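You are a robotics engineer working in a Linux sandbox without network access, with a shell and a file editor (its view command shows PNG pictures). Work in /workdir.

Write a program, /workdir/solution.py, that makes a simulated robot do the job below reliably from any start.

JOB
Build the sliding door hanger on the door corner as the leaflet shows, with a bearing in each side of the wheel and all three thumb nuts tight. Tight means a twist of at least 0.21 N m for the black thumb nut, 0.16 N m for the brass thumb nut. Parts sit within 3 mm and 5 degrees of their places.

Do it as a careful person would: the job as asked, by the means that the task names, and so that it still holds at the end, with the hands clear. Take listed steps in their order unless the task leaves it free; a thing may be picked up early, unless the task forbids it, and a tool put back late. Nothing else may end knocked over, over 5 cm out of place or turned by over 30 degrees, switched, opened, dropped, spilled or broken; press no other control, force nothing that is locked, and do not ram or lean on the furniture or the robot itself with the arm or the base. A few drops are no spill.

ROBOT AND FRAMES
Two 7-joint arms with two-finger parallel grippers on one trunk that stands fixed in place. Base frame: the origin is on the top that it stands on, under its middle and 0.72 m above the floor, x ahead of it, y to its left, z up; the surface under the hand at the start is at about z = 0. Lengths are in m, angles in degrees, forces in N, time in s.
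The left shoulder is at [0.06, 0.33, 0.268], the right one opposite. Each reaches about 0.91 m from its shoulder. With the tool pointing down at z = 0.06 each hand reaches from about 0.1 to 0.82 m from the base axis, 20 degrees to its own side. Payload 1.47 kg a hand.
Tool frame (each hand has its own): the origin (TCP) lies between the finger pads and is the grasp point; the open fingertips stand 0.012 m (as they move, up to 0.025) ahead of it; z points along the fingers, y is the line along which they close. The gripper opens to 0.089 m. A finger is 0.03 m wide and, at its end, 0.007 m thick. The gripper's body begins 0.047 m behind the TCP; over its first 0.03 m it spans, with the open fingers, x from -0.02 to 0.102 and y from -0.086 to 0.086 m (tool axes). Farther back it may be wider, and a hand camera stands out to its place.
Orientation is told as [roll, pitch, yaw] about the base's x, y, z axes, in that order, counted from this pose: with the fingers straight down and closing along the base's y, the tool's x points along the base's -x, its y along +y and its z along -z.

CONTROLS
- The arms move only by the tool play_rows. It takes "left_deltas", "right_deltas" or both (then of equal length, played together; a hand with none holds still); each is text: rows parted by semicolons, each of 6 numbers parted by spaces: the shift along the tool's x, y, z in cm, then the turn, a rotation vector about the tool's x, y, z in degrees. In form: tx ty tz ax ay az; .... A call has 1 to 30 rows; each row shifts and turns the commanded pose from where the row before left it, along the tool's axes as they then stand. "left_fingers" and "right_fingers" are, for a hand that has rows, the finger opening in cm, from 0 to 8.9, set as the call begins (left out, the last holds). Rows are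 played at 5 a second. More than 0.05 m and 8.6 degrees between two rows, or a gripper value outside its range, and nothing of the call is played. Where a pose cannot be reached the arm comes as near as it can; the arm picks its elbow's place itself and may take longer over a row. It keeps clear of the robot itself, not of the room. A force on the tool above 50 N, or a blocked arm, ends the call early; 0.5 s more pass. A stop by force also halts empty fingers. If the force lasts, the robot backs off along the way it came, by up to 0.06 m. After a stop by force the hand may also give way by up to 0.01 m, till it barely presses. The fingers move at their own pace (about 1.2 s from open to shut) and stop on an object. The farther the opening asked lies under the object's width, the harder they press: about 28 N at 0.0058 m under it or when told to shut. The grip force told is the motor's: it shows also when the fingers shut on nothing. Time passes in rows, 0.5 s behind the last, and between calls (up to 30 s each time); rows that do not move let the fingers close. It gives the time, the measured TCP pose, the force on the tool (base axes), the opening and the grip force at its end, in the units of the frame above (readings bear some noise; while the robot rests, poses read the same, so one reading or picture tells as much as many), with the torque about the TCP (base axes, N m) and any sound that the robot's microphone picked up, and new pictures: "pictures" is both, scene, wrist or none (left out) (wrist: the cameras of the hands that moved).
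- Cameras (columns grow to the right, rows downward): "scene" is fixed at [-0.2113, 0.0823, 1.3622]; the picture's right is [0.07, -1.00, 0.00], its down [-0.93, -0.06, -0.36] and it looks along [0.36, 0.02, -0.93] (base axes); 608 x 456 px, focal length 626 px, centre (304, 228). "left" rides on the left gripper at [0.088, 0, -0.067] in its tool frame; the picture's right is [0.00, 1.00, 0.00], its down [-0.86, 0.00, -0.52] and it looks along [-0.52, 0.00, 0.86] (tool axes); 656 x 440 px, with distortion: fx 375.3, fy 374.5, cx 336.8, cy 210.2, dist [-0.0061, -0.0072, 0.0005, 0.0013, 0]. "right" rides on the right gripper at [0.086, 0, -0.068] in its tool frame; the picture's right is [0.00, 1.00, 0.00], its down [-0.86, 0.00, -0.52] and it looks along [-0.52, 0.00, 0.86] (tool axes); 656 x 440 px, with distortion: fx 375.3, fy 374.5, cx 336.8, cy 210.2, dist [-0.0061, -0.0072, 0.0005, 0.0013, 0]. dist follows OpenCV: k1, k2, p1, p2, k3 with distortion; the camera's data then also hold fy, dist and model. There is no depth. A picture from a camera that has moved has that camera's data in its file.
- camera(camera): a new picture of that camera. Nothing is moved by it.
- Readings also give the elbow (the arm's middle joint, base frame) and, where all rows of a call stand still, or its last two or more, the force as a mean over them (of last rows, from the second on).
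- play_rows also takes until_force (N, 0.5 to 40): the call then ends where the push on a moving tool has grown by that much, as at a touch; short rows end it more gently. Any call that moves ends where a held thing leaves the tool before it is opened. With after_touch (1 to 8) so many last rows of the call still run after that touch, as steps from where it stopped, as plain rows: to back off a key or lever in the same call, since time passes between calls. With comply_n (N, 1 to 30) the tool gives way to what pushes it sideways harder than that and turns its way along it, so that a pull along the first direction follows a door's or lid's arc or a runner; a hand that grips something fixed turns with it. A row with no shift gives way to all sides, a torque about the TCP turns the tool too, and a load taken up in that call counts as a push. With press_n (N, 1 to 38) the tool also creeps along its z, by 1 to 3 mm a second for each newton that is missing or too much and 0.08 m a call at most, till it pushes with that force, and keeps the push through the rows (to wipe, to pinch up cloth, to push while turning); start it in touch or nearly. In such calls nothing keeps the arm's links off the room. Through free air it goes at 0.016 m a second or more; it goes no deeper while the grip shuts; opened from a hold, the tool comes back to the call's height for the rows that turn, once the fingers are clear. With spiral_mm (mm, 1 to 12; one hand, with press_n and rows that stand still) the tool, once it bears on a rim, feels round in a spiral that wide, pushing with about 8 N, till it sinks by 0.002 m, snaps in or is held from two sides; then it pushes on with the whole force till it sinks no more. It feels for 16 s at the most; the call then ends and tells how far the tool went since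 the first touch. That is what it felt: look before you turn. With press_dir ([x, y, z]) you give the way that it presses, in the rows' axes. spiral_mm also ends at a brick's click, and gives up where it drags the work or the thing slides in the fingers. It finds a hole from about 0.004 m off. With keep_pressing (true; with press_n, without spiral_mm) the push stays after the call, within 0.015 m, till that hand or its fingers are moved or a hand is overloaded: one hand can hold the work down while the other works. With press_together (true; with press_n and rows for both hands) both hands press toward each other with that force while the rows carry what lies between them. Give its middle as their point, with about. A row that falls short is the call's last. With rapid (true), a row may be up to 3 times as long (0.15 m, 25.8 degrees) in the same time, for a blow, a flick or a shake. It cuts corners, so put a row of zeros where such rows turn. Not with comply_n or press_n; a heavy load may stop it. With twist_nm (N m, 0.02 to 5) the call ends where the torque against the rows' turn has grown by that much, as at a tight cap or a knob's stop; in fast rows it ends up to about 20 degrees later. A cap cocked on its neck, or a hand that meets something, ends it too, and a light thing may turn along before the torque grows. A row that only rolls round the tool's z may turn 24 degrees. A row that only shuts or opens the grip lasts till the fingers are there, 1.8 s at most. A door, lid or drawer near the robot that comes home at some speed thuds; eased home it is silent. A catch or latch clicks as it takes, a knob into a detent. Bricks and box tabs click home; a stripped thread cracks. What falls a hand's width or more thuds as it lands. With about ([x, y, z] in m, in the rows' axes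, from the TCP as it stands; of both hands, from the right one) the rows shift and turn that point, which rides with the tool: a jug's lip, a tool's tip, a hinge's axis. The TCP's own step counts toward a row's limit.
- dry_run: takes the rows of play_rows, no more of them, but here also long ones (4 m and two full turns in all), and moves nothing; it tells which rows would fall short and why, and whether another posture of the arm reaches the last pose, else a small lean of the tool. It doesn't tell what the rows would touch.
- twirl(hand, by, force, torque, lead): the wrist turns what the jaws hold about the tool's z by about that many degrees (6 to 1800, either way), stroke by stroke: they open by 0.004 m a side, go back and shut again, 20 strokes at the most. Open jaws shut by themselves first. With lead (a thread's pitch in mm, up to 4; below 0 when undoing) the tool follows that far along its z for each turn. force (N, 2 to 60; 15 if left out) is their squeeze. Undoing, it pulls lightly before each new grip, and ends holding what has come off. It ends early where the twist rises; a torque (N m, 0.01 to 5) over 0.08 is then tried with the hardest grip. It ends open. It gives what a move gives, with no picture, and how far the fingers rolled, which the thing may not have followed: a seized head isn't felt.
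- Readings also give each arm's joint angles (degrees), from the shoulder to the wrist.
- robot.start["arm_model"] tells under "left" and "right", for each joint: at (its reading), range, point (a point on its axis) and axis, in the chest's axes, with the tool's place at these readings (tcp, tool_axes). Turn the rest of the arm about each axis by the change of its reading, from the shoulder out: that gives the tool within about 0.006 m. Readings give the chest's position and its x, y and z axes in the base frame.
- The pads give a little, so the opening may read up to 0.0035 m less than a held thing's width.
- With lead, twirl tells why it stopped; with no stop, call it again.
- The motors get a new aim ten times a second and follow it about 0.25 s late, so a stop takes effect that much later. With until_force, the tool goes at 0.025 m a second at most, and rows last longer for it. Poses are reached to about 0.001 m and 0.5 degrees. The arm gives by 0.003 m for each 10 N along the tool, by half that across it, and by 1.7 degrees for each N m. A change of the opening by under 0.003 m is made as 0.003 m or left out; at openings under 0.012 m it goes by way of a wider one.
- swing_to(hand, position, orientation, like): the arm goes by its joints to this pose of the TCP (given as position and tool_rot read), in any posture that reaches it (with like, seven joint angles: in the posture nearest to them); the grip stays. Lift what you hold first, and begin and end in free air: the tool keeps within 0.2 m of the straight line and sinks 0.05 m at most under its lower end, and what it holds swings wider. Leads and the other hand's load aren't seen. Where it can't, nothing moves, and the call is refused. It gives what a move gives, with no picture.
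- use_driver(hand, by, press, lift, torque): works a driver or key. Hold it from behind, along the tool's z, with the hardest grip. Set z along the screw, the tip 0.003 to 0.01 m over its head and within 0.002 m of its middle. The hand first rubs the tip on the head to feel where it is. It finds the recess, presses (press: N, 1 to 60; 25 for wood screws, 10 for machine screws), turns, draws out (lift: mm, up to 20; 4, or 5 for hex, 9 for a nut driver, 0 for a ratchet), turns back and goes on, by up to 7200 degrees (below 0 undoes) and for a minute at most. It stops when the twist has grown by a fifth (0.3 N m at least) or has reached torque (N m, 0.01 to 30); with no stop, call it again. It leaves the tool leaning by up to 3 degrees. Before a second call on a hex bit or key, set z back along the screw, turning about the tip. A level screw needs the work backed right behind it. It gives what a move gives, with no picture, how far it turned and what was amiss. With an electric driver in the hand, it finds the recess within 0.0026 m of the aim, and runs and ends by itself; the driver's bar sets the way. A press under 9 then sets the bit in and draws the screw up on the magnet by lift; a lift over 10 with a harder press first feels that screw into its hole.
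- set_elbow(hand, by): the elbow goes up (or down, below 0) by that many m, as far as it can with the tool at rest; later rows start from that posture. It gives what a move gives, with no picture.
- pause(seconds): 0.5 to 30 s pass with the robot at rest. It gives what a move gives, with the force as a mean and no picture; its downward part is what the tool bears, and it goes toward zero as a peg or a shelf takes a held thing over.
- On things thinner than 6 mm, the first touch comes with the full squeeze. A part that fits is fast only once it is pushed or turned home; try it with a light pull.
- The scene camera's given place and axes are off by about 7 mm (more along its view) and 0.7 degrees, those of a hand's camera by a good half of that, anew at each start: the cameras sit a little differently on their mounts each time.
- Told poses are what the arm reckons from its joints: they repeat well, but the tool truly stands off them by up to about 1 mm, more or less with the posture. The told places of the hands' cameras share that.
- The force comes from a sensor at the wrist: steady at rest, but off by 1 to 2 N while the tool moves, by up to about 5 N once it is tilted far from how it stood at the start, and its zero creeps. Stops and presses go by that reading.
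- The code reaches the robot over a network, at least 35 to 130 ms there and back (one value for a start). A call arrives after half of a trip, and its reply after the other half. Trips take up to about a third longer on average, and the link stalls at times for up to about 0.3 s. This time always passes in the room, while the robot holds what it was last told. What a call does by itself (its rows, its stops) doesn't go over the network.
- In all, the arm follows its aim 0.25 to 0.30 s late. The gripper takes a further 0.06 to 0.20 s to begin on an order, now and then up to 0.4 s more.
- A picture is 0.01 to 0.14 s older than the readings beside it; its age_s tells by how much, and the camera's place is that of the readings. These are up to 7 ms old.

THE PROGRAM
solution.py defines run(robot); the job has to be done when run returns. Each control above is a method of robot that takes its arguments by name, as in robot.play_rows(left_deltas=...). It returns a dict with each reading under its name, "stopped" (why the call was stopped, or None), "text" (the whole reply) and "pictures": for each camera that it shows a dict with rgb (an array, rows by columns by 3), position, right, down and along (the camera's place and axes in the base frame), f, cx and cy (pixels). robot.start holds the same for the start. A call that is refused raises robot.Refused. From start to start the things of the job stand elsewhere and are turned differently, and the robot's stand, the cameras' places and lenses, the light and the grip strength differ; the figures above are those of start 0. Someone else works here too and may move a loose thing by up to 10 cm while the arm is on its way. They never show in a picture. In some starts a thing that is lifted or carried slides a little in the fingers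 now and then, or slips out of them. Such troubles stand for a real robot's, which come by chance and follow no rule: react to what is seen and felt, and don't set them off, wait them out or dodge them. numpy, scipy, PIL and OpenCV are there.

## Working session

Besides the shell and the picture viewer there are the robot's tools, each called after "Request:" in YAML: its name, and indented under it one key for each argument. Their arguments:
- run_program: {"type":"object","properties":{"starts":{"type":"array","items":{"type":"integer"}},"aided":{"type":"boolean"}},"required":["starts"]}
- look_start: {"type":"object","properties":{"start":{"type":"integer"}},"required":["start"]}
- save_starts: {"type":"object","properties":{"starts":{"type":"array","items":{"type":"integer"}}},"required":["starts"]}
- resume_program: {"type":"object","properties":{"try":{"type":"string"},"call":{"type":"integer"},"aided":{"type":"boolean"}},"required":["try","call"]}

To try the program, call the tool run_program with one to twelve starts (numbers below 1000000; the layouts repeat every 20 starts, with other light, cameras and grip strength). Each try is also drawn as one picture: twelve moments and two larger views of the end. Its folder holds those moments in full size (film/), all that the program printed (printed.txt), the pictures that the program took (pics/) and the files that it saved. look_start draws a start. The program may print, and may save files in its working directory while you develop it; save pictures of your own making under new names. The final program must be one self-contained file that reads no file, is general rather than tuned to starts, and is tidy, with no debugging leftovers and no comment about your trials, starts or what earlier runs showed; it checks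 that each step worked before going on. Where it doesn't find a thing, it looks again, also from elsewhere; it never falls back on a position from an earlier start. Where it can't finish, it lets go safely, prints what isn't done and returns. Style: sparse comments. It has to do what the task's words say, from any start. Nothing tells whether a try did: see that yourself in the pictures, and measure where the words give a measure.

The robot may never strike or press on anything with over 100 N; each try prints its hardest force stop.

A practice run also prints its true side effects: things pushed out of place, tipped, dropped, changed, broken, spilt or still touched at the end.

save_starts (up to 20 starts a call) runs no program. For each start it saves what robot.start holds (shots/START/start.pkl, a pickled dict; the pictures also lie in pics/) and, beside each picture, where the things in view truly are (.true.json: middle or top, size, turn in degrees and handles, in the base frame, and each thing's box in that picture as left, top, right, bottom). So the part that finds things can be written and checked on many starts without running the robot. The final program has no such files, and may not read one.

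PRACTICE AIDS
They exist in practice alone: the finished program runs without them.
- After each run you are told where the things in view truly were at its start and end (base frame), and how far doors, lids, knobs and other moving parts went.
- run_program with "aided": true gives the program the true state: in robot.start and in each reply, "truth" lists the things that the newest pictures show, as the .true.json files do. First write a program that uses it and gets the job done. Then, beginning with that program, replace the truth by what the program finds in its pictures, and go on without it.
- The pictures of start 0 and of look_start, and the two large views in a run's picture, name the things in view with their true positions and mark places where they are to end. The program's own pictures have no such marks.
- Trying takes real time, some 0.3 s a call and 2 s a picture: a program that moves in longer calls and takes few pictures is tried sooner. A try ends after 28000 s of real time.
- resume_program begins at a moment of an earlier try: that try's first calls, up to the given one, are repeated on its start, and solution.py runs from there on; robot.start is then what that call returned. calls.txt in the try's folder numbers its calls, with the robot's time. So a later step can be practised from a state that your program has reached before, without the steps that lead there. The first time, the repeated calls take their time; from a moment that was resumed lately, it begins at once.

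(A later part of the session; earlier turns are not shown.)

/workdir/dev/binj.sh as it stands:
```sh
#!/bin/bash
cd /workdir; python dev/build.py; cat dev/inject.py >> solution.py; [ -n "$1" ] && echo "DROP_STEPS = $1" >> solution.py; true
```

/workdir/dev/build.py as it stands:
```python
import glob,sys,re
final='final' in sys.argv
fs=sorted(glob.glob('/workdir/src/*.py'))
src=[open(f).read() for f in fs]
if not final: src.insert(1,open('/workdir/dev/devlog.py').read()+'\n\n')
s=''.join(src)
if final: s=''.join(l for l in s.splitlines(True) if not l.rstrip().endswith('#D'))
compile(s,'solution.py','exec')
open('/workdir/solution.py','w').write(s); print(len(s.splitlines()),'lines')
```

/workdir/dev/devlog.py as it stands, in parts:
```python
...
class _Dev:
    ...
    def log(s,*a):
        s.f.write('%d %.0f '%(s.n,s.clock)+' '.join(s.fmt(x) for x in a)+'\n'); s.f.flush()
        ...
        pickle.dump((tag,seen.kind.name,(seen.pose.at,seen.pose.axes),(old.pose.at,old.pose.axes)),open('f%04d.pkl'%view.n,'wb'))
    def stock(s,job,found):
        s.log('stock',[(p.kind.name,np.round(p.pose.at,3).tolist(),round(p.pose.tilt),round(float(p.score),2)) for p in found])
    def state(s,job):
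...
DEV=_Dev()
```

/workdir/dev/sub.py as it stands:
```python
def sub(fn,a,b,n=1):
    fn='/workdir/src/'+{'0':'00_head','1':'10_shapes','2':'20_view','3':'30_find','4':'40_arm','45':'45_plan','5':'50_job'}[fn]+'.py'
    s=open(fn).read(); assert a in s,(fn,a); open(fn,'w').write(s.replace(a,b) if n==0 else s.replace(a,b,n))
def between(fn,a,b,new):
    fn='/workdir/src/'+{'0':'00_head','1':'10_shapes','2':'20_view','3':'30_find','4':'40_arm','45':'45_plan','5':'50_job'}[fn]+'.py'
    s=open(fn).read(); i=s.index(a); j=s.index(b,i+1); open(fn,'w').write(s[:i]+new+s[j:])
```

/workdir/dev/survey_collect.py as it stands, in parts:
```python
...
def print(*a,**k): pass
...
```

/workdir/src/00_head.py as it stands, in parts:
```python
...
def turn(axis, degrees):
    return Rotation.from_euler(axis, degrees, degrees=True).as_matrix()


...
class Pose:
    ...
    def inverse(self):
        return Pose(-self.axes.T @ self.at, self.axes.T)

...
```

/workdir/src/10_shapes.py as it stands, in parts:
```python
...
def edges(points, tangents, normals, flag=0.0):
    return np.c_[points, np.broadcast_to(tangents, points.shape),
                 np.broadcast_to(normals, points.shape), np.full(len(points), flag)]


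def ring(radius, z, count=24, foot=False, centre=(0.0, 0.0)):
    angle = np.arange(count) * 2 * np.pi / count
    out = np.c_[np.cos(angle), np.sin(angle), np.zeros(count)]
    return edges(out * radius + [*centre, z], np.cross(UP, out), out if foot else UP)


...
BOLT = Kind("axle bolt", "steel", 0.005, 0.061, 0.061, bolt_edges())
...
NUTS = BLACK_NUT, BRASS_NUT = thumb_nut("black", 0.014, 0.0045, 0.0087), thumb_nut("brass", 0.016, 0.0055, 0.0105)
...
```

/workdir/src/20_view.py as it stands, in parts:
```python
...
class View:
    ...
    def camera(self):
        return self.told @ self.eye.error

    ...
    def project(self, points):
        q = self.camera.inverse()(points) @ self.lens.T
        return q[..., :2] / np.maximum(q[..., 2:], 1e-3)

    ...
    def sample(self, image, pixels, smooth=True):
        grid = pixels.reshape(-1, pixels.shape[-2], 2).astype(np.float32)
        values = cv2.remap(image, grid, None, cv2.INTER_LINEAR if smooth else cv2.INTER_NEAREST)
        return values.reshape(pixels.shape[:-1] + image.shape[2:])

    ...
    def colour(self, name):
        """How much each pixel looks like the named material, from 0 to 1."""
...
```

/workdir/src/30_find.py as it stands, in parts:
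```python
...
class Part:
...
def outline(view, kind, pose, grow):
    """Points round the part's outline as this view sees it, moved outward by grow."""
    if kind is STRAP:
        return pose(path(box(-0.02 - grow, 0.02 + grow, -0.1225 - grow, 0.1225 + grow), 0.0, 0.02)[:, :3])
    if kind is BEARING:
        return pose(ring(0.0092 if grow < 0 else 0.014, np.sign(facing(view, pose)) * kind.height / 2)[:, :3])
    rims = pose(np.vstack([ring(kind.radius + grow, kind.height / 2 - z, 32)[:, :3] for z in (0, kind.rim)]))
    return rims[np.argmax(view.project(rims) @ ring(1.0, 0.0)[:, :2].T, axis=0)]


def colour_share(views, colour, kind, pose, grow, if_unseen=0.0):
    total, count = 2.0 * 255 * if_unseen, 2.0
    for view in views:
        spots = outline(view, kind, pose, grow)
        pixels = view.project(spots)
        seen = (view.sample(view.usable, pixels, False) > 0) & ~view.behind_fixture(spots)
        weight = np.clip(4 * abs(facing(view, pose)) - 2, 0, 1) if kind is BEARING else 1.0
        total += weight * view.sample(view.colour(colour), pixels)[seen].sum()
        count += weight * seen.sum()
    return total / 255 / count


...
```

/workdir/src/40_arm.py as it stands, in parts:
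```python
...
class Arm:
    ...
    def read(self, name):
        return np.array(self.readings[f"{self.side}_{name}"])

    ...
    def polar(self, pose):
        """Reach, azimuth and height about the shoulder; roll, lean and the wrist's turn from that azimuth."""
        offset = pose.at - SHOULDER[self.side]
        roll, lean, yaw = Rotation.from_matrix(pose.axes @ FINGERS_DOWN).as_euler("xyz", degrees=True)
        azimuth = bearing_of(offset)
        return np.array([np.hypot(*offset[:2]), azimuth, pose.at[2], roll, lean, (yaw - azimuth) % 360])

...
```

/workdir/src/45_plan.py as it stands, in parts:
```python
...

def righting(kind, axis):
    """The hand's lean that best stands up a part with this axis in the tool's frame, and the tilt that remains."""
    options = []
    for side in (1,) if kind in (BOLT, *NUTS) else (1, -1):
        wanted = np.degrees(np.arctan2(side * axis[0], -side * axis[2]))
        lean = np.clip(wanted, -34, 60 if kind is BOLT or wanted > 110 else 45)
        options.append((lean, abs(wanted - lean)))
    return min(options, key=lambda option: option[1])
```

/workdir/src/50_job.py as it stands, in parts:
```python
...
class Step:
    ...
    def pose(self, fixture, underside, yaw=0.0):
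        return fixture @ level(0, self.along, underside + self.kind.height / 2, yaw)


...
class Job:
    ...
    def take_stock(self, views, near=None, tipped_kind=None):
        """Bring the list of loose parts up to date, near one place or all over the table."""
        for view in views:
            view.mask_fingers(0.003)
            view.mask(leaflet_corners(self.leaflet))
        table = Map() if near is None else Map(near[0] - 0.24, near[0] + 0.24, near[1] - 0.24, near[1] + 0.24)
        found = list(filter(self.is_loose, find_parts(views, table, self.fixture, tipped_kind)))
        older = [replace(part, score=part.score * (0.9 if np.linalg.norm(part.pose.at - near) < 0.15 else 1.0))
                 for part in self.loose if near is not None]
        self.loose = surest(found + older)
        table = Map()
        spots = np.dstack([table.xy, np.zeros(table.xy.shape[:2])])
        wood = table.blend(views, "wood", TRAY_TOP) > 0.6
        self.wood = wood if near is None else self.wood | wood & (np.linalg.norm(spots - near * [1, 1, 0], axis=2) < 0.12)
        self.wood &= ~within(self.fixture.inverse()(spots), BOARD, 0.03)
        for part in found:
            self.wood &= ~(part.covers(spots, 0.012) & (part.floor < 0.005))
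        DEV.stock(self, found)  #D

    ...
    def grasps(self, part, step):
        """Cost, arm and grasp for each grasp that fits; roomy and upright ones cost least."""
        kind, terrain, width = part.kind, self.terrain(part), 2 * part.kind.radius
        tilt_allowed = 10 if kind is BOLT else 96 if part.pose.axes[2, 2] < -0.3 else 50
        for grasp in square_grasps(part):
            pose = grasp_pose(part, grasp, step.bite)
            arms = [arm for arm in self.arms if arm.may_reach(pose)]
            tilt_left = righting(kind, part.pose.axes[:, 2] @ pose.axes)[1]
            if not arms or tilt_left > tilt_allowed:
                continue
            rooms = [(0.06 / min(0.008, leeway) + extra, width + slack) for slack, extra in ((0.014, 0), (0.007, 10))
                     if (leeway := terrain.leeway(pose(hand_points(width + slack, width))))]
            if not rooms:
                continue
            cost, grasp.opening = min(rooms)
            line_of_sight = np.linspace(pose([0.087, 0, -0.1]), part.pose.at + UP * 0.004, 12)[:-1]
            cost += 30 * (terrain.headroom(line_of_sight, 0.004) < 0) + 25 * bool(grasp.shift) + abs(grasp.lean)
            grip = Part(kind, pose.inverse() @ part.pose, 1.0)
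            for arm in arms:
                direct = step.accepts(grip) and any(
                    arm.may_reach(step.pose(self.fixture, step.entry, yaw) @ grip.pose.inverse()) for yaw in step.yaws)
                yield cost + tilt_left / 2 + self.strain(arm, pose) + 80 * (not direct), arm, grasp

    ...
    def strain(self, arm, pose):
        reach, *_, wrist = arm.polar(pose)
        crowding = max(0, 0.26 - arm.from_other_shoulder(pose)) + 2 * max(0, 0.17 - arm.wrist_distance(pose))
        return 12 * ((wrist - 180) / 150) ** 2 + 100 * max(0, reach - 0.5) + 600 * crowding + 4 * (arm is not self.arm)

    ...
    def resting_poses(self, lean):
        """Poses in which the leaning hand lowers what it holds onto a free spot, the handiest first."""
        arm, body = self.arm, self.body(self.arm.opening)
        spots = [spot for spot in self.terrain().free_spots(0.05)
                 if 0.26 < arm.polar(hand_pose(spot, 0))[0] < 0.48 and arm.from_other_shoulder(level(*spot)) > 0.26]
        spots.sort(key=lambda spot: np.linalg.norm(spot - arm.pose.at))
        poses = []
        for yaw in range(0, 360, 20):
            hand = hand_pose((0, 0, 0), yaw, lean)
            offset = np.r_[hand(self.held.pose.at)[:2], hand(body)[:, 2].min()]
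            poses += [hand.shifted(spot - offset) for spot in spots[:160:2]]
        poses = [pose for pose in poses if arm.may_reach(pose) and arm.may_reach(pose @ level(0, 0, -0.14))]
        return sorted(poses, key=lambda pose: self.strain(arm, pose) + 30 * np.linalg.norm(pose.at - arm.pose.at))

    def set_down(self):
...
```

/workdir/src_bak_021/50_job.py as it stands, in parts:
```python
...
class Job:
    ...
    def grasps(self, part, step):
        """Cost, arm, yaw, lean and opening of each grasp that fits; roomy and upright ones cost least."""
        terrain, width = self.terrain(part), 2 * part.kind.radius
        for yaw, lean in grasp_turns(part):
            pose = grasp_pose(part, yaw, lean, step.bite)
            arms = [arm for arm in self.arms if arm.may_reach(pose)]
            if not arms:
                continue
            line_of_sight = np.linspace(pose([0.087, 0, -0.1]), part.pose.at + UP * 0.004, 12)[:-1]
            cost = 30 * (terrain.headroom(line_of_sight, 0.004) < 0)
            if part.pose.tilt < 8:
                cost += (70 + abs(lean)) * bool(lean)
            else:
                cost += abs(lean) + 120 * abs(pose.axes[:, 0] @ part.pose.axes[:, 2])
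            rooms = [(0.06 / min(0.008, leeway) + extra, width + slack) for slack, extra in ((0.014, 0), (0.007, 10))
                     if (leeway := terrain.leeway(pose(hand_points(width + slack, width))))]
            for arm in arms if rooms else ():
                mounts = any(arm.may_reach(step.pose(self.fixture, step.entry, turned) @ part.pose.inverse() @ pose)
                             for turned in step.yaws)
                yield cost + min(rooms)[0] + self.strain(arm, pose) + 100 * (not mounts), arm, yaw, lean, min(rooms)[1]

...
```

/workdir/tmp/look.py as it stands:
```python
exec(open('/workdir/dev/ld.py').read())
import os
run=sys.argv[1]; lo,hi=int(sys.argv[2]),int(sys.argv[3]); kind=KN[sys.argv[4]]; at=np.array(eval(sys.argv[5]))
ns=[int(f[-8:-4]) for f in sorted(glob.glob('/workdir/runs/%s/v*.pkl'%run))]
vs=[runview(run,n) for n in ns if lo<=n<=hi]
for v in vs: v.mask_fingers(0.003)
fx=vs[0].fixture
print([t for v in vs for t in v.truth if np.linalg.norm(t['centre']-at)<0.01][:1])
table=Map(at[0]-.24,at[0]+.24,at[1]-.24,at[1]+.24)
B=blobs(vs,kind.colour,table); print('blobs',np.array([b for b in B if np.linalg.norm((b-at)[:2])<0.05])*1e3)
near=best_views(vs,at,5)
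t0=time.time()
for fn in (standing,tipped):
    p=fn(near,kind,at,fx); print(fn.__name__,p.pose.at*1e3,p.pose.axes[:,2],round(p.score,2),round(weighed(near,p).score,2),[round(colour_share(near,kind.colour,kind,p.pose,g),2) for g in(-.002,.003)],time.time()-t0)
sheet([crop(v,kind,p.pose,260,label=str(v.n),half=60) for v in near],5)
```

View /workdir/tmp/a.png

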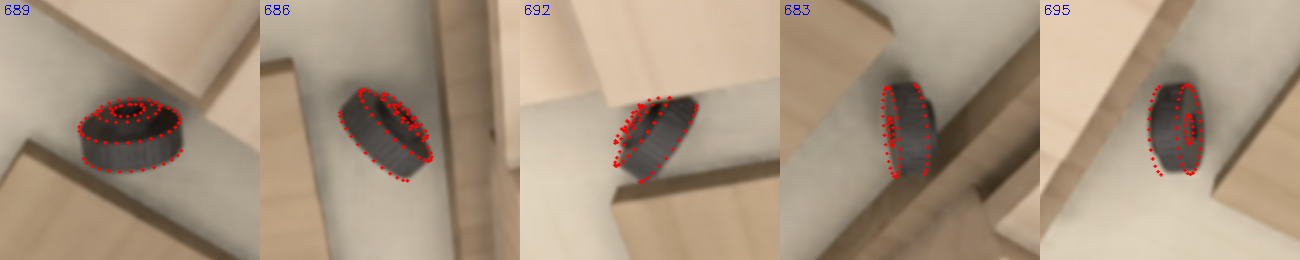

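```bash
cd /workdir && cat > tmp/e.py <<'E'
exec(open('/workdir/dev/sub.py').read())
sub('3','''    rims = pose(np.vstack([ring(kind.radius + grow, kind.height / 2 - z, 32)[:, :3] for z in (0, kind.rim)]))
    return rims[np.argmax(view.project(rims) @ ring(1.0, 0.0)[:, :2].T, axis=0)]
''','''    points, outward = pose(kind.edges[:, :3]), ring(1.0, 0.0)[:, :3]
    return points[np.argmax(view.project(points) @ outward[:, :2].T, axis=0)] + grow * outward @ view.camera.axes.T
''')
between('45','''def righting(''','''    return min(options, key=lambda option: option[1])''','''def righting(kind, axis):
    """The hand's lean that best stands up a part with this axis in the tool's frame, and the tilt that remains."""
    options = []
    for side in (1,) if kind in (BOLT, *NUTS) else (1, -1):
        wanted = np.degrees(np.arctan2(side * axis[0], -side * axis[2]))
        lean = np.clip(wanted, -34, 60 if kind is BOLT or wanted > 110 else 45)
        if kind is BOLT and abs(wanted - lean) > 10:
            lean = np.clip(wanted - 86 * np.sign(wanted), -34, 45)
        options.append((lean, abs(wanted - lean)))
''')
sub('5','''        tilt_allowed = 10 if kind is BOLT else 96 if part.pose.axes[2, 2] < -0.3 else 50
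''','''        tilt_mended = 96 if part.pose.axes[2, 2] < -0.3 else 50
''')
sub('5','''            tilt_left = righting(kind, part.pose.axes[:, 2] @ pose.axes)[1]
            if not arms or tilt_left > tilt_allowed:
                continue
''','''            if not arms:
                continue
''')
sub('5','''            grip = Part(kind, pose.inverse() @ part.pose, 1.0)
''','''            grip = Part(kind, pose.inverse() @ part.pose, 1.0)
            tilt_left = righting(kind, grip.pose.axes[:, 2])[1]
            cost += tilt_left / 2 + 60 * (tilt_left > tilt_mended)
''')
sub('5','''yield cost + tilt_left / 2 + self.strain''','''yield cost + self.strain''')
sub('5','''        return sorted(poses, key=lambda pose: self.strain(arm, pose) + 30 * np.linalg.norm(pose.at - arm.pose.at))
''','''
        def cost(pose):
            """A part that stays tipped is easiest to take again with its top pointing away from the shoulder."""
            outward = turn("z", arm.polar(pose)[1])[:, 0] @ pose.axes @ self.held.pose.axes[:, 2]
            return self.strain(arm, pose) + 30 * np.linalg.norm(pose.at - arm.pose.at) - 20 * outward * (lean < 45)
        return sorted(poses, key=cost)
''')
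E
python tmp/e.py; python tmp/look.py 029_start168 668 695 "black thumb nut" "[0.453,0.217,0.014]"; python tmp/look.py 027_start162 367 393 "black thumb nut" "[0.431,0.517,0.012]"; cat tmp/t5.py dev/par.sh
```

```text
[{'name': 'black thumb nut', 'centre': [0.453, 0.217, 0.014], 'size': [0.028, 0.028, 0.012], 'yaw': -141.0, 'tilt': 90, 'foot_top_z': [-0.002, 0.03]}]
blobs [[453. 217.   8.]]
standing [450.41 222.04   5.12] [0. 0. 1.] 0.26 0.09 [np.float64(0.63), np.float64(0.33)] 0.17171168327331543
tipped [453.2  216.58  14.23] [-0.63  0.77  0.02] 0.51 0.2 [np.float64(0.95), np.float64(0.37)] 1.113025426864624
[{'name': 'black thumb nut', 'centre': [0.431, 0.517, 0.012], 'size': [0.028, 0.028, 0.012], 'yaw': 35.0, 'tilt': 43, 'foot_top_z': [-0.006, 0.029]}]
blobs [[431. 517.   8.]]
standing [432.3  517.48   4.7 ] [0. 0. 1.] 0.35 0.16 [np.float64(0.93), np.float64(0.33)] 0.15683698654174805
tipped [430.5  517.66  12.06] [ 0.7  -0.03  0.71] 0.77 0.39 [np.float64(0.98), np.float64(0.29)] 1.097748041152954
exec(open('/workdir/dev/ld.py').read())
for s in map(int,sys.argv[1:]):
    vs,f,L=prep(s); t0=time.time(); P=find_parts(vs,Map(),f)
    T=[t for t in truths(s) if t['name'] in NAMES]; line=''
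    for t in sorted(T,key=lambda t:t['name']):
        k=NAMES[t['name']]
        near=[p for p in P if np.linalg.norm(p.pose.at-t['centre'])<0.005 and p.kind is k]
        line+=' %s %s'%(k.name[:3]+k.name.split()[-1][0], '%d'%(near[0].score*100)+('(%.1f)'%wrap(near[0].pose.yaw-t['yaw']-90,60 if k is BOLT else 360) if k in(BOLT,STRAP) else '') if near else 'MISS')
        if near: P.remove(near[0])
    print(s,line,'| F',[(p.kind.name,int(p.score*100),np.round(p.pose.at,2).tolist()) for p in P[:1]],len(P),round(time.time()-t0))
#!/bin/bash
# par.sh script args... : split args over two processes
s=$1; shift; a=("$@"); n=${#a[@]}; h=$(((n+1)/2))
OMP_NUM_THREADS=1 OPENBLAS_NUM_THREADS=1 python $s ${a[@]:0:$h} > /workdir/tmp/o1.txt 2>&1 &
OMP_NUM_THREADS=1 OPENBLAS_NUM_THREADS=1 python $s ${a[@]:$h} > /workdir/tmp/o2.txt 2>&1; wait; cat /workdir/tmp/o1.txt /workdir/tmp/o2.txt
```

```bash
cd /workdir && cat >> tmp/look.py <<'E'
for v in near:
    px=v.project(outline(v,kind,p.pose,0.003)); pi=v.project(outline(v,kind,p.pose,-0.002)); L=v.image.max(2); ref=np.percentile(L[v.usable>0],75)
    print(v.n,'out',np.sort(v.sample(L,px)/ref)[::3].round(2),'in',np.sort(v.sample(L,pi)/ref)[::5].round(2),'blk',np.sort(v.sample(v.colour('black'),px))[::-3])
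E
python tmp/look.py 029_start168 668 695 "black thumb nut" "[0.453,0.217,0.014]" | tail -5; python tmp/look.py 027_start162 367 393 "black thumb nut" "[0.431,0.517,0.012]" | tail -5
```

```text
689 out [0.25 0.28 0.35 0.39 0.46 0.64 0.65 0.67] in [0.06 0.08 0.13 0.14 0.17] blk [255 255 245 199  21   0   0   0]
686 out [0.34 0.38 0.4  0.43 0.48 0.51 0.67 0.72] in [0.07 0.13 0.14 0.15 0.19] blk [255 255 255 236 178 146   0   0]
692 out [0.28 0.29 0.62 0.68 0.8  0.89 0.97 0.97] in [0.11 0.12 0.22 0.31 0.91] blk [57  0  0  0  0  0  0  0]
683 out [0.16 0.28 0.32 0.37 0.4  0.44 0.52 0.54] in [0.12 0.14 0.19 0.21 0.26] blk [255 255 209 122  98  48   0   0]
695 out [0.42 0.48 0.51 0.53 0.74 0.89 0.95 0.97] in [0.08 0.17 0.22 0.25 0.49] blk [253 172 136 115   0   0   0   0]
390 out [0.18 0.34 0.44 0.65 0.69 0.73 0.74 0.81] in [0.1  0.13 0.13 0.14 0.16] blk [255 255 107   0   0   0   0   0]
387 out [0.14 0.4  0.42 0.49 0.58 0.63 0.69 0.69] in [0.14 0.15 0.15 0.16 0.17] blk [255 247 166  56   6   0   0   0]
393 out [0.23 0.4  0.57 0.66 0.7  0.78 0.86 0.89] in [0.1  0.14 0.16 0.16 0.17] blk [255 255  14   0   0   0   0   0]
384 out [0.22 0.41 0.44 0.45 0.56 0.61 0.67 0.69] in [0.14 0.14 0.14 0.15 0.2 ] blk [254 235 223 109  25   0   0   0]
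381 out [0.17 0.31 0.36 0.57 0.61 0.65 0.67 0.7 ] in [0.11 0.13 0.14 0.14 0.16] blk [255 255 168  17   0   0   0   0]
```

```bash
cd /workdir && cat > tmp/e.py <<'E'
exec(open('/workdir/dev/sub.py').read())
sub('3','''        total += weight * view.sample(view.colour(colour), pixels)[seen].sum()
''','''        shares = view.sample(view.colour(colour), pixels)
        if colour == "black" and grow > 0:  # a shadow is dark too, but less so than the part
            own = view.sample(view.image, view.project(outline(view, kind, pose, -grow)))
            shares = shares * (view.sample(view.image, pixels).mean(1) < 1.8 * np.median(own))
        total += weight * shares[seen].sum()
''')
sub('5','''        DEV.stock(self, found)  #D''','''        DEV.stock(self, found, views, near, tipped_kind)  #D''')
s=open('/workdir/dev/devlog.py').read()
s=s.replace('''    def stock(s,job,found):
''','''    def stock(s,job,found,views,near,tk):
        pickle.dump(([v.n for v in views],near,tk and tk.name,len(job.done)),open('k%04d.pkl'%s.n,'wb'))
''')
s+='''def print(*a): DEV.log('PRINT',*a)
'''
open('/workdir/dev/devlog.py','w').write(s)
E
python tmp/e.py; python tmp/look.py 029_start168 668 695 "black thumb nut" "[0.453,0.217,0.014]" | head -4 | tail -2; python tmp/look.py 027_start162 367 393 "black thumb nut" "[0.431,0.517,0.012]" | head -4 | tail -2; dev/par.sh tmp/t5.py $(seq 100 119) | cut -c1-200
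```

```text
standing [450.41 222.04   5.12] [0. 0. 1.] 0.26 0.12 [np.float64(0.63), np.float64(0.26)] 0.1848137378692627
tipped [453.2  216.58  14.23] [-0.63  0.77  0.02] 0.51 0.5 [np.float64(0.95), np.float64(0.01)] 1.0920188426971436
standing [432.3  517.48   4.7 ] [0. 0. 1.] 0.35 0.22 [np.float64(0.93), np.float64(0.2)] 0.17161178588867188
tipped [430.5  517.66  12.06] [ 0.7  -0.03  0.71] 0.77 0.71 [np.float64(0.98), np.float64(0.04)] 1.1045401096343994
100  axlb 69(3.6) beab 72 beab 71 blan 74 blan 52 blaw 67 blaw 65 bran 75 braw 72 whew 74 strs 74(0.3) spas 78 | F [] 0 14
101  axlb 71(-4.6) beab 76 beab 78 blan 75 blan 71 blaw 68 blaw 63 bran 71 braw 69 whew 69 strs 59(-0.4) spas 76 | F [('axle bolt', 35, [-0.04, -0.35, 0.04])] 1 13
102  axlb 63(0.7) beab 79 beab 76 blan MISS blan 74 blaw 69 blaw 71 bran 74 braw 80 whew 70 strs 63(0.3) spas 73 | F [('spacer', 40, [0.16, 0.16, 0.02])] 1 14
103  axlb 63(-1.3) beab 52 beab 67 blan 84 blan 61 blaw 68 blaw 67 bran 82 braw 72 whew 63 strs 53(-0.3) spas 71 | F [('axle bolt', 33, [-0.04, 0.35, 0.04])] 1 13
104  axlb 66(0.5) beab 67 beab 76 blan 73 blan 76 blaw 58 blaw 63 bran 77 braw 68 whew 73 strs 74(-0.1) spas 80 | F [('spacer', 40, [0.2, 0.16, 0.02])] 2 13
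105  axlb 67(0.2) beab 66 beab 70 blan 76 blan 70 blaw 72 blaw 66 bran 74 braw 81 whew 63 strs 60(-0.1) spas 74 | F [('axle bolt', 45, [-0.05, -0.72, 0.04])] 1 14
106  axlb 61(2.0) beab 72 beab 72 blan 77 blan 81 blaw 69 blaw 66 bran 79 braw 68 whew 69 strs 71(-0.2) spas 71 | F [('axle bolt', 36, [0.65, -0.48, 0.04])] 2 14
107  axlb 59(0.6) beab 66 beab 66 blan 75 blan 78 blaw 64 blaw 64 bran 81 braw 69 whew 64 strs 73(0.4) spas 63 | F [] 0 14
108  axlb 68(0.2) beab 76 beab 74 blan 77 blan 73 blaw 66 blaw 68 bran 78 braw 70 whew 70 strs 67(0.3) spas 83 | F [] 0 13
109  axlb 72(7.7) beab 77 beab 75 blan 81 blan 80 blaw 70 blaw 67 bran 76 braw 73 whew 77 strs 77(-0.4) spas 76 | F [('axle bolt', 34, [0.01, 0.31, 0.03])] 2 14
110  axlb 53(3.5) beab 76 beab 72 blan 72 blan 67 blaw 67 blaw 65 bran 80 braw 80 whew 76 strs 70(0.5) spas 78 | F [] 0 14
111  axlb 66(0.3) beab 79 beab 77 blan 73 blan 80 blaw 70 blaw 60 bran 74 braw 68 whew 75 strs 70(0.1) spas 68 | F [] 0 15
112  axlb 69(1.2) beab 75 beab 75 blan 77 blan 69 blaw 65 blaw 67 bran 67 braw 73 whew 69 strs 55(-0.4) spas 78 | F [] 0 15
113  axlb 68(0.7) beab 77 beab 71 blan 73 blan 66 blaw 71 blaw 67 bran 71 braw 71 whew 73 strs 58(0.4) spas 82 | F [('axle bolt', 35, [0.66, 0.48, 0.04])] 2 14
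114  axlb 65(0.1) beab 77 beab 72 blan 79 blan 80 blaw 66 blaw 63 bran 59 braw 69 whew 68 strs 49(1.0) spas 81 | F [] 0 15
115  axlb 73(1.1) beab 75 beab 80 blan 83 blan 77 blaw 66 blaw 69 bran 85 braw 71 whew 69 strs 69(0.4) spas 83 | F [('spacer', 39, [0.18, 0.1, 0.02])] 1 14
116  axlb 67(0.5) beab 78 beab 79 blan 80 blan 81 blaw 69 blaw 62 bran 79 braw 71 whew 74 strs 73(0.5) spas 81 | F [('spacer', 36, [0.17, 0.09, 0.02])] 2 14
117  axlb 63(-1.3) beab 68 beab 74 blan 76 blan 77 blaw 67 blaw 65 bran 79 braw 74 whew 72 strs 76(0.2) spas 69 | F [('spacer', 36, [0.68, -0.47, 0.01])] 1 14
118  axlb 66(-0.2) beab 80 beab 69 blan 64 blan 59 blaw 71 blaw 64 bran 66 braw 83 whew 58 strs 68(-0.1) spas 66 | F [('axle bolt', 41, [0.65, -0.59, 0.04])] 1 14
119  axlb 64(0.6) beab 75 beab 78 blan 73 blan 71 blaw 69 blaw 67 bran 59 braw 70 whew 62 strs 68(0.4) spas 81 | F [('axle bolt', 34, [0.69, -0.43, 0.04])] 1 14
```

```bash
cd /workdir && dev/binj.sh; cat > dev/isum.sh <<'E'
#!/bin/bash
# isum.sh runprefix : setbacks after each injected drop, one line per step
for d in /workdir/runs/$1*; do echo "== $(basename $d)"; python3 - $d <<'P'
import sys,re
short={'it is not seen at its place':'unseen','no hand could grip it where it lay':'DRAG','it is not where it was seen':'gone','let go for practice':'inj','it lies the other way up':'flip','it is not on its post':'nopost','the fingers did not close on it':'NOCLOSE','the fingers met something on their way down':'MET'}
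cur=[];t0=0;n0=0
for l in open(sys.argv[1]+'/log.txt'):
    w=l.split()
    if w[2]=='SETBACK':
        m=next((v for k,v in short.items() if k in l),None) or ('SLIP' if 'left the tool' in l or 'slipped' in l else '<'+' '.join(w[4:])[:70]+'>')
        cur.append(m+w[0]*(m.isupper() or m[0]=='<'))
    if w[2]=='grasp': cur.append('g'+(w[-8] if w[-8]!='0' else '')+('s' if float(w[-7]) else ''))
    if w[2]=='DONE' or 'Stopped' in l:
        if ' '.join(cur) not in ('','g','g inj g','g inj unseen g','g inj nopost g') or 'Stopped' in l: print('  ',n0,' '.join(w[3:6])[:22],'%ds'%(float(w[1])-t0),' '.join(cur)[:200])
        cur=[];t0=float(w[1]);n0=w[0]
P
done
E
chmod +x dev/isum.sh; dev/isum.sh 029_start165
```

```text
1700 lines
== 029_start165
   68 1 axle bolt 219s g110 inj unseen DRAG105 g326.0s g200
   171 2 bearing real 69s g170 inj g180
   211 3 wheel real 39s g150 inj
   233 4 bearing real 68s g140 inj g180
   273 5 spacer real 65s g190 inj g210
   313 6 strap real 65s g262.2 inj g267.0
   352 7 brass washer 77s g150 inj g270
   394 8 black washer 93s g170 inj unseen g160
   445 9 black washer 98s g180 inj unseen g310
   498 10 black thumb 253s g160 inj nopost g30
   551 11 black thumb 417s g180s g130 flip g100s g177.1 g130 inj g210
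   687 12 brass thumb 231s g190 inj g190
```

Request:
run_program:
  starts: [166,167,169,170]
  aided: true

```text
start 166: the program ran to its end; ended at 2139 s after 846 calls; force stops 0; side effects: none; picture: runs/030_start166/film.png
truly, at the start (base frame, m): axle bolt middle [0.357, -0.344, 0.03], turned 40.0 degrees; ball bearing middle [0.412, -0.347, 0.004], turned 128.0 degrees; ball bearing middle [0.278, -0.302, 0.004], turned -120.0 degrees; grooved wheel middle [0.356, -0.278, 0.011], turned 179.0 degrees; steel spacer middle [0.463, -0.379, 0.005], turned 73.0 degrees; hanger strap middle [0.164, -0.066, 0.021], turned -67.0 degrees; black washer middle [0.243, 0.378, 0.024], turned -107.0 degrees; black washer middle [0.226, 0.32, 0.024], turned -107.0 degrees; brass washer middle [0.208, 0.263, 0.024], turned -107.0 degrees; black thumb nut middle [0.185, 0.164, 0.006], turned -67.0 degrees; black thumb nut middle [0.529, 0.279, 0.006], turned 111.0 degrees; brass thumb nut middle [0.386, 0.167, 0.006], turned -106.0 degrees; leaflet middle [0.653, -0.122, 0.133], turned -93.0 degrees; strap rest middle [0.165, -0.067, 0.009], turned -67.0 degrees; washer board middle [0.264, 0.309, 0.014], turned -107.0 degrees
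truly, at the end (base frame, m): axle bolt middle [0.374, -0.124, 0.023], turned -90.0 degrees; ball bearing middle [0.331, -0.14, 0.022], turned 113.0 degrees; ball bearing middle [0.221, 0.102, 0.004], turned -75.0 degrees; grooved wheel middle [0.355, -0.282, 0.011], turned 176.0 degrees; steel spacer middle [0.463, -0.379, 0.005], turned 73.0 degrees; hanger strap middle [0.164, -0.066, 0.021], turned -67.0 degrees; black washer middle [0.243, 0.378, 0.024], turned -107.0 degrees; black washer middle [0.226, 0.32, 0.024], turned -107.0 degrees; brass washer middle [0.208, 0.263, 0.024], turned -107.0 degrees; black thumb nut middle [0.185, 0.164, 0.006], turned -67.0 degrees; black thumb nut middle [0.529, 0.279, 0.006], turned 111.0 degrees; brass thumb nut middle [0.386, 0.167, 0.006], turned -106.0 degrees; washer board middle [0.264, 0.309, 0.014], turned -107.0 degrees; tape measure middle [0.68, 0.45, 0.033], turned -101.0 degrees; spring clamp middle [0.702, -0.488, 0.012], turned -83.0 degrees

start 167: the program ran to its end; ended at 445 s after 204 calls; force stops 0; side effects: none; picture: runs/030_start167/film.png
truly, at the start (base frame, m): axle bolt middle [0.168, -0.209, 0.03], turned -109.0 degrees; ball bearing middle [0.522, -0.106, 0.004], turned 12.0 degrees; ball bearing middle [0.173, 0.102, 0.004], turned 77.0 degrees; grooved wheel middle [0.414, -0.13, 0.011], turned -163.0 degrees; steel spacer middle [0.246, 0.005, 0.005], turned -55.0 degrees; hanger strap middle [0.251, 0.165, 0.021], turned -83.0 degrees; black washer middle [0.375, 0.494, 0.024], turned -91.0 degrees; black washer middle [0.375, 0.434, 0.024], turned -91.0 degrees; brass washer middle [0.374, 0.374, 0.024], turned -91.0 degrees; black thumb nut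 middle [0.556, 0.334, 0.006], turned 149.0 degrees; black thumb nut middle [0.507, 0.603, 0.006], turned 2.0 degrees; brass thumb nut middle [0.235, 0.393, 0.006], turned -16.0 degrees; washer board middle [0.415, 0.434, 0.014], turned -91.0 degrees; strap rest middle [0.251, 0.164, 0.009], turned -83.0 degrees; leaflet middle [0.711, 0.171, 0.133], turned -93.0 degrees
truly, at the end (base frame, m): axle bolt middle [0.377, 0.036, 0.023], turned -111.0 degrees; ball bearing middle [0.522, -0.106, 0.004], turned 12.0 degrees; ball bearing middle [0.173, 0.102, 0.004], turned 77.0 degrees; grooved wheel middle [0.414, -0.13, 0.011], turned -163.0 degrees; steel spacer middle [0.246, 0.005, 0.005], turned -55.0 degrees; hanger strap middle [0.251, 0.165, 0.021], turned -83.0 degrees; brass washer middle [0.374, 0.374, 0.024], turned -91.0 degrees; black thumb nut middle [0.556, 0.334, 0.006], turned 149.0 degrees; brass thumb nut middle [0.235, 0.393, 0.006], turned -16.0 degrees; washer board middle [0.415, 0.434, 0.014], turned -91.0 degrees; tape measure middle [0.73, 0.6, 0.033], turned -101.0 degrees

start 169: the program ran to its end; ended at 1011 s after 546 calls; force stops 0; side effects: none; picture: runs/030_start169/film.png
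truly, at the start (base frame, m): axle bolt middle [0.099, -0.22, 0.03], turned -177.0 degrees; ball bearing middle [0.508, -0.11, 0.004], turned 70.0 degrees; ball bearing middle [0.366, -0.274, 0.004], turned -5.0 degrees; grooved wheel middle [0.316, -0.393, 0.011], turned -106.0 degrees; steel spacer middle [0.49, -0.277, 0.005], turned -30.0 degrees; hanger strap middle [0.213, -0.064, 0.021], turned -83.0 degrees; black washer middle [0.298, 0.331, 0.024], turned -88.0 degrees; black washer middle [0.3, 0.271, 0.024], turned -88.0 degrees; brass washer middle [0.302, 0.211, 0.024], turned -88.0 degrees; black thumb nut middle [0.166, 0.143, 0.006], turned -172.0 degrees; black thumb nut middle [0.154, 0.349, 0.006], turned -23.0 degrees; brass thumb nut middle [0.486, 0.307, 0.006], turned 75.0 degrees; washer board middle [0.34, 0.272, 0.014], turned -88.0 degrees; leaflet middle [0.651, 0.002, 0.133], turned -91.0 degrees; strap rest middle [0.213, -0.064, 0.009], turned -83.0 degrees
truly, at the end (base frame, m): axle bolt middle [0.35, -0.125, 0.044], turned 150.0 degrees; ball bearing middle [0.35, -0.125, 0.038], turned -125.0 degrees; grooved wheel middle [0.351, -0.125, 0.031], turned 146.0 degrees; steel spacer middle [0.351, -0.125, 0.047], turned -43.0 degrees; hanger strap middle [0.25, -0.067, 0.003], turned -91.0 degrees; black washer middle [0.298, 0.331, 0.024], turned -88.0 degrees; black washer middle [0.3, 0.271, 0.024], turned -88.0 degrees; brass washer middle [0.302, 0.211, 0.024], turned -88.0 degrees; black thumb nut middle [0.166, 0.143, 0.006], turned -172.0 degrees; black thumb nut middle [0.154, 0.349, 0.006], turned -23.0 degrees; brass thumb nut middle [0.486, 0.307, 0.006], turned 75.0 degrees; washer board middle [0.34, 0.272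, 0.014], turned -88.0 degrees; tape measure middle [0.68, 0.45, 0.033], turned -101.0 degrees; spring clamp middle [0.702, -0.488, 0.012], turned -83.0 degrees

start 170: the program ran to its end; ended at 1235 s after 649 calls; force stops 0; side effects: none; picture: runs/030_start170/film.png
truly, at the start (base frame, m): axle bolt middle [0.491, -0.027, 0.03], turned 66.0 degrees; ball bearing middle [0.418, -0.338, 0.004], turned -121.0 degrees; ball bearing middle [0.13, -0.406, 0.004], turned 33.0 degrees; grooved wheel middle [0.302, -0.383, 0.011], turned -90.0 degrees; steel spacer middle [0.327, -0.55, 0.005], turned -32.0 degrees; hanger strap middle [0.203, -0.192, 0.021], turned -86.0 degrees; black washer middle [0.307, 0.255, 0.024], turned -89.0 degrees; black washer middle [0.308, 0.195, 0.024], turned -89.0 degrees; brass washer middle [0.309, 0.135, 0.024], turned -89.0 degrees; black thumb nut middle [0.553, 0.193, 0.006], turned 50.0 degrees; black thumb nut middle [0.189, 0.069, 0.006], turned -123.0 degrees; brass thumb nut middle [0.367, 0.206, 0.018], turned -125.0 degrees; washer board middle [0.348, 0.196, 0.014], turned -89.0 degrees; strap rest middle [0.203, -0.192, 0.009], turned -86.0 degrees; leaflet middle [0.64, -0.067, 0.133], turned -96.0 degrees
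truly, at the end (base frame, m): axle bolt middle [0.31, -0.182, 0.028], turned 68.0 degrees; ball bearing middle [0.325, -0.193, 0.031], turned -147.0 degrees; ball bearing middle [0.354, -0.256, 0.044], turned -44.0 degrees; grooved wheel middle [0.354, -0.237, 0.029], turned -23.0 degrees; hanger strap middle [0.351, -0.127, 0.056], turned -90.0 degrees; black washer middle [0.307, 0.255, 0.024], turned -89.0 degrees; black washer middle [0.308, 0.195, 0.024], turned -89.0 degrees; brass washer middle [0.371, -0.19, 0.02], turned 120.0 degrees; black thumb nut middle [0.553, 0.193, 0.006], turned 50.0 degrees; black thumb nut middle [0.189, 0.069, 0.006], turned -123.0 degrees; brass thumb nut middle [0.367, 0.206, 0.018], turned -125.0 degrees; spring clamp middle [0.702, -0.588, 0.012], turned -83.0 degrees; washer board middle [0.348, 0.196, 0.014], turned -89.0 degrees
```

```bash
cd /workdir; dev/isum.sh 030
```

```text
== 030_start166
   68 1 axle bolt 340s g180 inj DRAG109 DRAG109 DRAG109 DRAG140 DRAG147 DRAG174 g89.7s g180
   214 Stopped: the bearing 1659s g180 inj unseen g110 <it sticks above its seat>284 g120 <it sticks above its seat>353 g120 <it sticks above its seat>392 g120 <it sticks above its seat>432 g120 <it sticks above its seat>472 g130 <it 
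== 030_start167
   69 Stopped: the axle 289s g230s g230 inj unseen DRAG134 DRAG134 g187.5s gone DRAG166 DRAG166 DRAG166 DRAG166 DRAG166 DRAG184 DRAG184 DRAG202 DRAG202 DRAG202
== 030_start169
   68 1 axle bolt 106s g250s g180 inj g190
   123 2 bearing real 72s g190 inj g190
   164 3 wheel real 79s g170 inj g180
   206 4 bearing real 78s g340 inj g350
   248 5 spacer real 68s g180 inj g200
   289 Stopped: the strap 480s g276.7 inj DRAG310 DRAG362 g89.0 MET376 g89.0 MET390 g89.0 MET404 g89.0 MET418 g89.0 MET432 g89.0 MET446 g89.0 MET460 g89.0 MET474 g89.0 MET488 g89.0 MET502 g89.0 MET516 g89.0 MET530 g89.0 MET544
== 030_start170
   69 1 axle bolt 228s g inj unseen g357.8s <bolt the left hand fell short of its aim>137 g120
   168 2 bearing real 107s g180 inj g270 SLIP202 g270
   228 3 wheel real 166s g170 SLIP238 g170 inj unseen g170
   310 4 bearing real 68s g150s g140 inj
   350 5 spacer real 99s g140 inj unseen g150
   405 6 strap real 68s g274.5s inj g279.3
   445 Stopped: no brass 353s g240 inj g180 SLIP478 unseen
```

```bash
cd /workdir && grep -v " dry " runs/030_start170/log.txt | awk '$1>=230 && $1<=310' | grep -v " cmd " | cut -c1-210
```

```text
230 454 grasp wheel [0.3031 -0.3842 0.0109] right 170 0 0.0000 0.0720 cost 7.5 [0, 0]
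232 458 confirm wheel v232 score 0.73 moved [-0.2, 0.1, 0.2] tilt 0.0 err [ 0.9 -1.1  0. ] tilt 0
234 459 confirm wheel v234 score 0.64 moved [0.2, -0.0, 0.3] tilt 0.0 err [ 1.1 -1.1  0.3] tilt 0
238 468 PRINT wheel: stopped in row 8 (right hand): the held thing left the tool; the commanded pose is now the measured one
238 468 SETBACK wheel stopped in row 8 (right hand): the held thing left the tool; the commanded pose is now the measured one
245 478 stock [('spacer', [0.328, -0.55, 0.005], 0, 0.83), ('strap', [0.205, -0.192, 0.021], 2, 0.82), ('bearing', [0.13, -0.407, 0.004], 0, 0.79), ('wheel', [0.303, -0.378, 0.011], 0, 0.69)]
246 478 grasp wheel [0.3026 -0.3778 0.0110] right 170 0 0.0000 0.0720 cost 7.5 [0, 0]
248 487 confirm wheel v248 score 0.75 moved [-0.1, -0.0, 0.2] tilt 0.0 err [ 0.5 -0.9  0.2] tilt 0
250 488 confirm wheel v250 score 0.61 moved [0.2, -0.3, 0.3] tilt 0.0 err [ 0.7 -1.2  0.5] tilt 0
255 498 held wheel v255 score 0.61 moved [0.1, 0.1, -0.0] tilt 0.3 err [ 0.9 -0.3  0.5] tilt 0
259 506 INJECT wheel [0.3515 -0.2254 0.1164] [0.0008 -0.0004] -7 38
259 506 PRINT wheel: let go for practice
259 506 SETBACK wheel let go for practice
266 522 seated wheel v266 score 0.01 moved [0.0, -0.1, -0.6] tilt 0.0 err [ 38.4 142.5  19.9] tilt 180
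268 524 seated wheel v268 score 0.03 moved [-0.1, -0.5, 0.1] tilt 0.0 err [ 38.2 142.2  20.6] tilt 180
270 528 seated wheel v270 score 0.03 moved [-0.2, 0.5, -1.5] tilt 0.0 err [ 38.2 143.1  19. ] tilt 180
272 532 seated wheel v272 score 0.02 moved [0.2, 0.1, -0.6] tilt 0.0 err [ 38.5 142.7  19.9] tilt 180
272 532 PRINT wheel: it is not seen at its place
272 532 SETBACK wheel it is not seen at its place
278 539 stock [('strap', [0.204, -0.192, 0.02], 1, 0.81), ('bearing', [0.13, -0.407, 0.004], 0, 0.75), ('wheel', [0.313, -0.369, 0.01], 0, 0.72), ('spacer', [0.228, -0.108, 0.017], 0, 0.41), ('axle bolt', [0.10
279 539 grasp wheel [0.3135 -0.3686 0.0103] right 170 0 0.0000 0.0720 cost 7.5 [0, 0]
281 550 confirm wheel v281 score 0.72 moved [0.2, 0.3, 0.2] tilt 0.0 err [ 0.7 -0.3 -0.4] tilt 180
283 551 confirm wheel v283 score 0.60 moved [-0.5, -0.1, 0.2] tilt 0.0 err [ 0.1 -0.4 -0.3] tilt 180
288 562 held wheel v288 score 0.54 moved [-0.3, 0.1, -0.0] tilt 0.2 err [ 0.  -0.7 -0.5] tilt 180
290 564 held wheel v290 score 0.62 moved [-0.2, -0.0, 0.0] tilt 0.2 err [ 0.4 -0.8  0.2] tilt 180
292 571 entry wheel 0 under -0.0072 off [0.0006 0.0001]
294 575 lower wheel short 0.0221 off [0.0004 0.0007]
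295 578 lower wheel short 0.0161 off [0.0002 0.0012]
296 578 held wheel v296 score 0.26 moved [0.8, 0.0, 0.0] tilt 0.2 err [ 0.7 -0.1 -0.4] tilt 160
298 587 lower wheel short 0.0098 off [0.0034 0.0022]
299 587 held wheel v299 score 0.25 moved [-0.1, 0.0, -0.0] tilt 1.7 err [-0.5 -1.  -1. ] tilt 148
304 609 seated wheel v304 score 0.54 moved [1.0, 0.3, -3.2] tilt 0.0 err [ 0.4 -0.1 -0.7] tilt 180
306 611 seated wheel v306 score 0.55 moved [1.1, 0.1, -2.9] tilt 0.0 err [ 0.5 -0.2 -0.4] tilt 180
308 614 seated wheel v308 score 0.60 moved [1.7, 0.1, -2.5] tilt 0.0 err [ 1.  -0.2 -0. ] tilt 180
310 619 seated wheel v310 score 0.63 moved [1.7, 0.2, -2.2] tilt 0.0 err [ 1.  -0.1  0.3] tilt 180
310 619 DONE 3 wheel real 866
```

```bash
cd /workdir && grep -v " dry " runs/030_start170/log.txt | awk '$1>=310 && $1<=492' | grep -v " cmd \|confirm\|PRINT" | cut -c1-170
```

```text
310 619 seated wheel v310 score 0.63 moved [1.7, 0.2, -2.2] tilt 0.0 err [ 1.  -0.1  0.3] tilt 180
310 619 DONE 3 wheel real 866
311 619 grasp bearing [0.1303 -0.4066 0.0036] right 150 -34 0.0000 0.0400 cost 144.2 [0, 0]
321 636 held bearing v321 score 0.80 moved [-0.6, 0.2, -0.0] tilt 0.2 err [ 1.1 -0.4 -0.2] tilt 0
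328 648 grasp bearing [0.2605 -0.5003 0.0040] right 140 0 0.0000 0.0400 cost 7.5 [0, 0]
337 661 held bearing v337 score 0.86 moved [-0.0, 0.2, -0.0] tilt 0.3 err [ 0.7 -1.3  0.4] tilt 0
341 669 INJECT bearing [0.3509 -0.2254 0.1171] [0.0002 -0.0004] 19 -4
341 669 SETBACK bearing let go for practice
348 685 seated bearing v348 score 0.36 moved [0.6, 0.5, -1.3] tilt 0.0 err [-5.  21.2 -6.3] tilt 180
350 687 seated bearing v350 score 0.43 moved [0.4, 0.2, -1.3] tilt 0.0 err [-5.2 20.9 -6.3] tilt 180
350 687 DONE 4 bearing real 945
351 687 grasp spacer [0.3281 -0.5503 0.0048] right 140 0 0.0000 0.0320 cost 7.5 [0, 0]
360 701 held spacer v360 score 0.73 moved [-0.0, 0.1, 0.0] tilt 0.2 err [ 0.5 -0.6  0.3] tilt 1
364 709 INJECT spacer [0.3632 -0.2542 0.1136] [0.0124 -0.0292] 16 18
364 709 SETBACK spacer let go for practice
371 724 seated spacer v371 score 0.22 moved [0.0, -0.4, -1.1] tilt 0.0 err [-35.6  40.3  23.9] tilt 180
373 726 seated spacer v373 score 0.15 moved [0.1, -0.2, -0.6] tilt 0.0 err [-35.6  40.5  24.4] tilt 180
375 730 seated spacer v375 score 0.22 moved [-0.0, 0.1, -1.3] tilt 0.0 err [-35.7  40.7  23.7] tilt 180
377 734 seated spacer v377 score 0.27 moved [0.1, -0.2, -1.4] tilt 0.0 err [-35.5  40.5  23.6] tilt 180
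377 734 SETBACK spacer it is not seen at its place
383 741 stock [('spacer', [0.388, -0.266, 0.023], 0, 0.8), ('bearing', [0.358, -0.247, 0.045], 0, 0.77), ('strap', [0.205, -0.192, 0.021], 1, 0.74), ('spacer', [0.228, -0
384 741 grasp spacer [0.3878 -0.2665 0.0232] right 150 0 0.0000 0.0320 cost 8.4 [0, 0]
393 762 held spacer v393 score 0.76 moved [-0.4, -0.0, -0.0] tilt 0.2 err [ 0.6 -0.5  0.5] tilt 180
395 765 held spacer v395 score 0.66 moved [0.0, 0.1, -0.0] tilt 0.4 err [ 0.3 -0.5  0.5] tilt 180
397 772 entry spacer 0 under -0.0072 off [0.0003 -0.0001]
399 776 lower spacer short 0.0036 off [0.0004 0.0002]
400 778 lower spacer short 0.0036 off [0.0004 0.0004]
401 778 held spacer v401 score 0.78 moved [0.0, 0.1, -0.0] tilt 0.3 err [ 0.8 -0.2  0.6] tilt 180
405 786 seated spacer v405 score 0.73 moved [0.6, 1.4, -2.0] tilt 0.0 err [ 2.  -0.9  1. ] tilt 180
405 786 DONE 5 spacer real 1068
406 786 grasp strap [0.2045 -0.1924 0.0204] right 274.5 -18 0.0000 0.0540 cost 26.9 [0, 0]
415 802 held strap v415 score 0.86 moved [-0.0, 0.2, 0.1] tilt 0.2 err [ 0.7 -0.1  0.5] tilt 0 dyaw -0.5
419 808 INJECT strap [0.2893 -0.1458 0.1136] [-0.0613 0.0793] 11 13
419 808 SETBACK strap let go for practice
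426 820 stock [('black thumb nut', [0.19, 0.068, 0.006], 0, 0.83), ('bearing', [0.355, -0.256, 0.045], 0, 0.74), ('strap', [0.234, -0.127, 0.001], 5, 0.62), ('wheel', [0.
427 820 grasp strap [0.2339 -0.1267 0.0012] right 279.3 0 0.0000 0.0540 cost 8.8 [0, 0]
436 837 held strap v436 score 0.78 moved [0.3, 0.2, 0.1] tilt 0.3 err [0.4 0.4 0.5] tilt 0 dyaw 0.3
438 840 held strap v438 score 0.81 moved [-0.0, 0.0, 0.1] tilt 0.3 err [1.3 0.1 0.5] tilt 0 dyaw 0.2
440 847 entry strap 0 under -0.0070 off [-0.0003 0.0007]
442 851 lower strap short 0.0003 off [0.0005 0.0003]
445 854 seated strap v445 score 0.74 moved [0.5, -0.2, 0.4] tilt 0.0 err [ 0.7 -1.  -0.1] tilt 0 dyaw 0.1
445 854 DONE 6 strap real 1160
446 854 grasp brass washer [0.3094 0.1348 0.0248] right 240 0 0.0000 0.0437 cost 10.2 [0, 0]
455 870 held brass washer v455 score 0.78 moved [-0.1, 0.1, 0.0] tilt 0.1 err [0.7 0.  1.2] tilt 0
459 876 INJECT brass washer [0.3660 0.0064 0.1257] [0.0156 0.2314] 3 4
459 876 SETBACK brass washer let go for practice
466 885 stock [('black thumb nut', [0.19, 0.069, 0.006], 0, 0.86), ('black thumb nut', [0.554, 0.193, 0.006], 0, 0.84), ('brass washer', [0.396, -0.019, 0.055], 0, 0.71),
467 885 grasp brass washer [0.3961 -0.0195 0.0550] right 180 0 0.0000 0.0437 cost 8.5 [0, 0]
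477 908 held brass washer v477 score 0.82 moved [-0.5, 0.1, -0.0] tilt 0.2 err [ 1.3 -0.4  0.2] tilt 0
478 911 SETBACK brass washer stopped in row 7 (right hand): the held thing left the tool; the commanded pose is now the measured one
484 924 seated brass washer v484 score 0.00 moved [0.5, -0.1, -2.9] tilt 0.0 err [-19.1 -35.4  36.6] tilt 180
486 926 seated brass washer v486 score 0.00 moved [0.5, 0.1, -3.0] tilt 0.0 err [-19.1 -35.2  36.5] tilt 180
488 929 seated brass washer v488 score 0.00 moved [0.7, 0.0, -2.4] tilt 0.0 err [-19.  -35.3  37.1] tilt 180
490 934 seated brass washer v490 score 0.00 moved [0.6, -0.1, -2.4] tilt 0.0 err [-19.  -35.4  37.1] tilt 180
490 934 SETBACK brass washer it is not seen at its place
```

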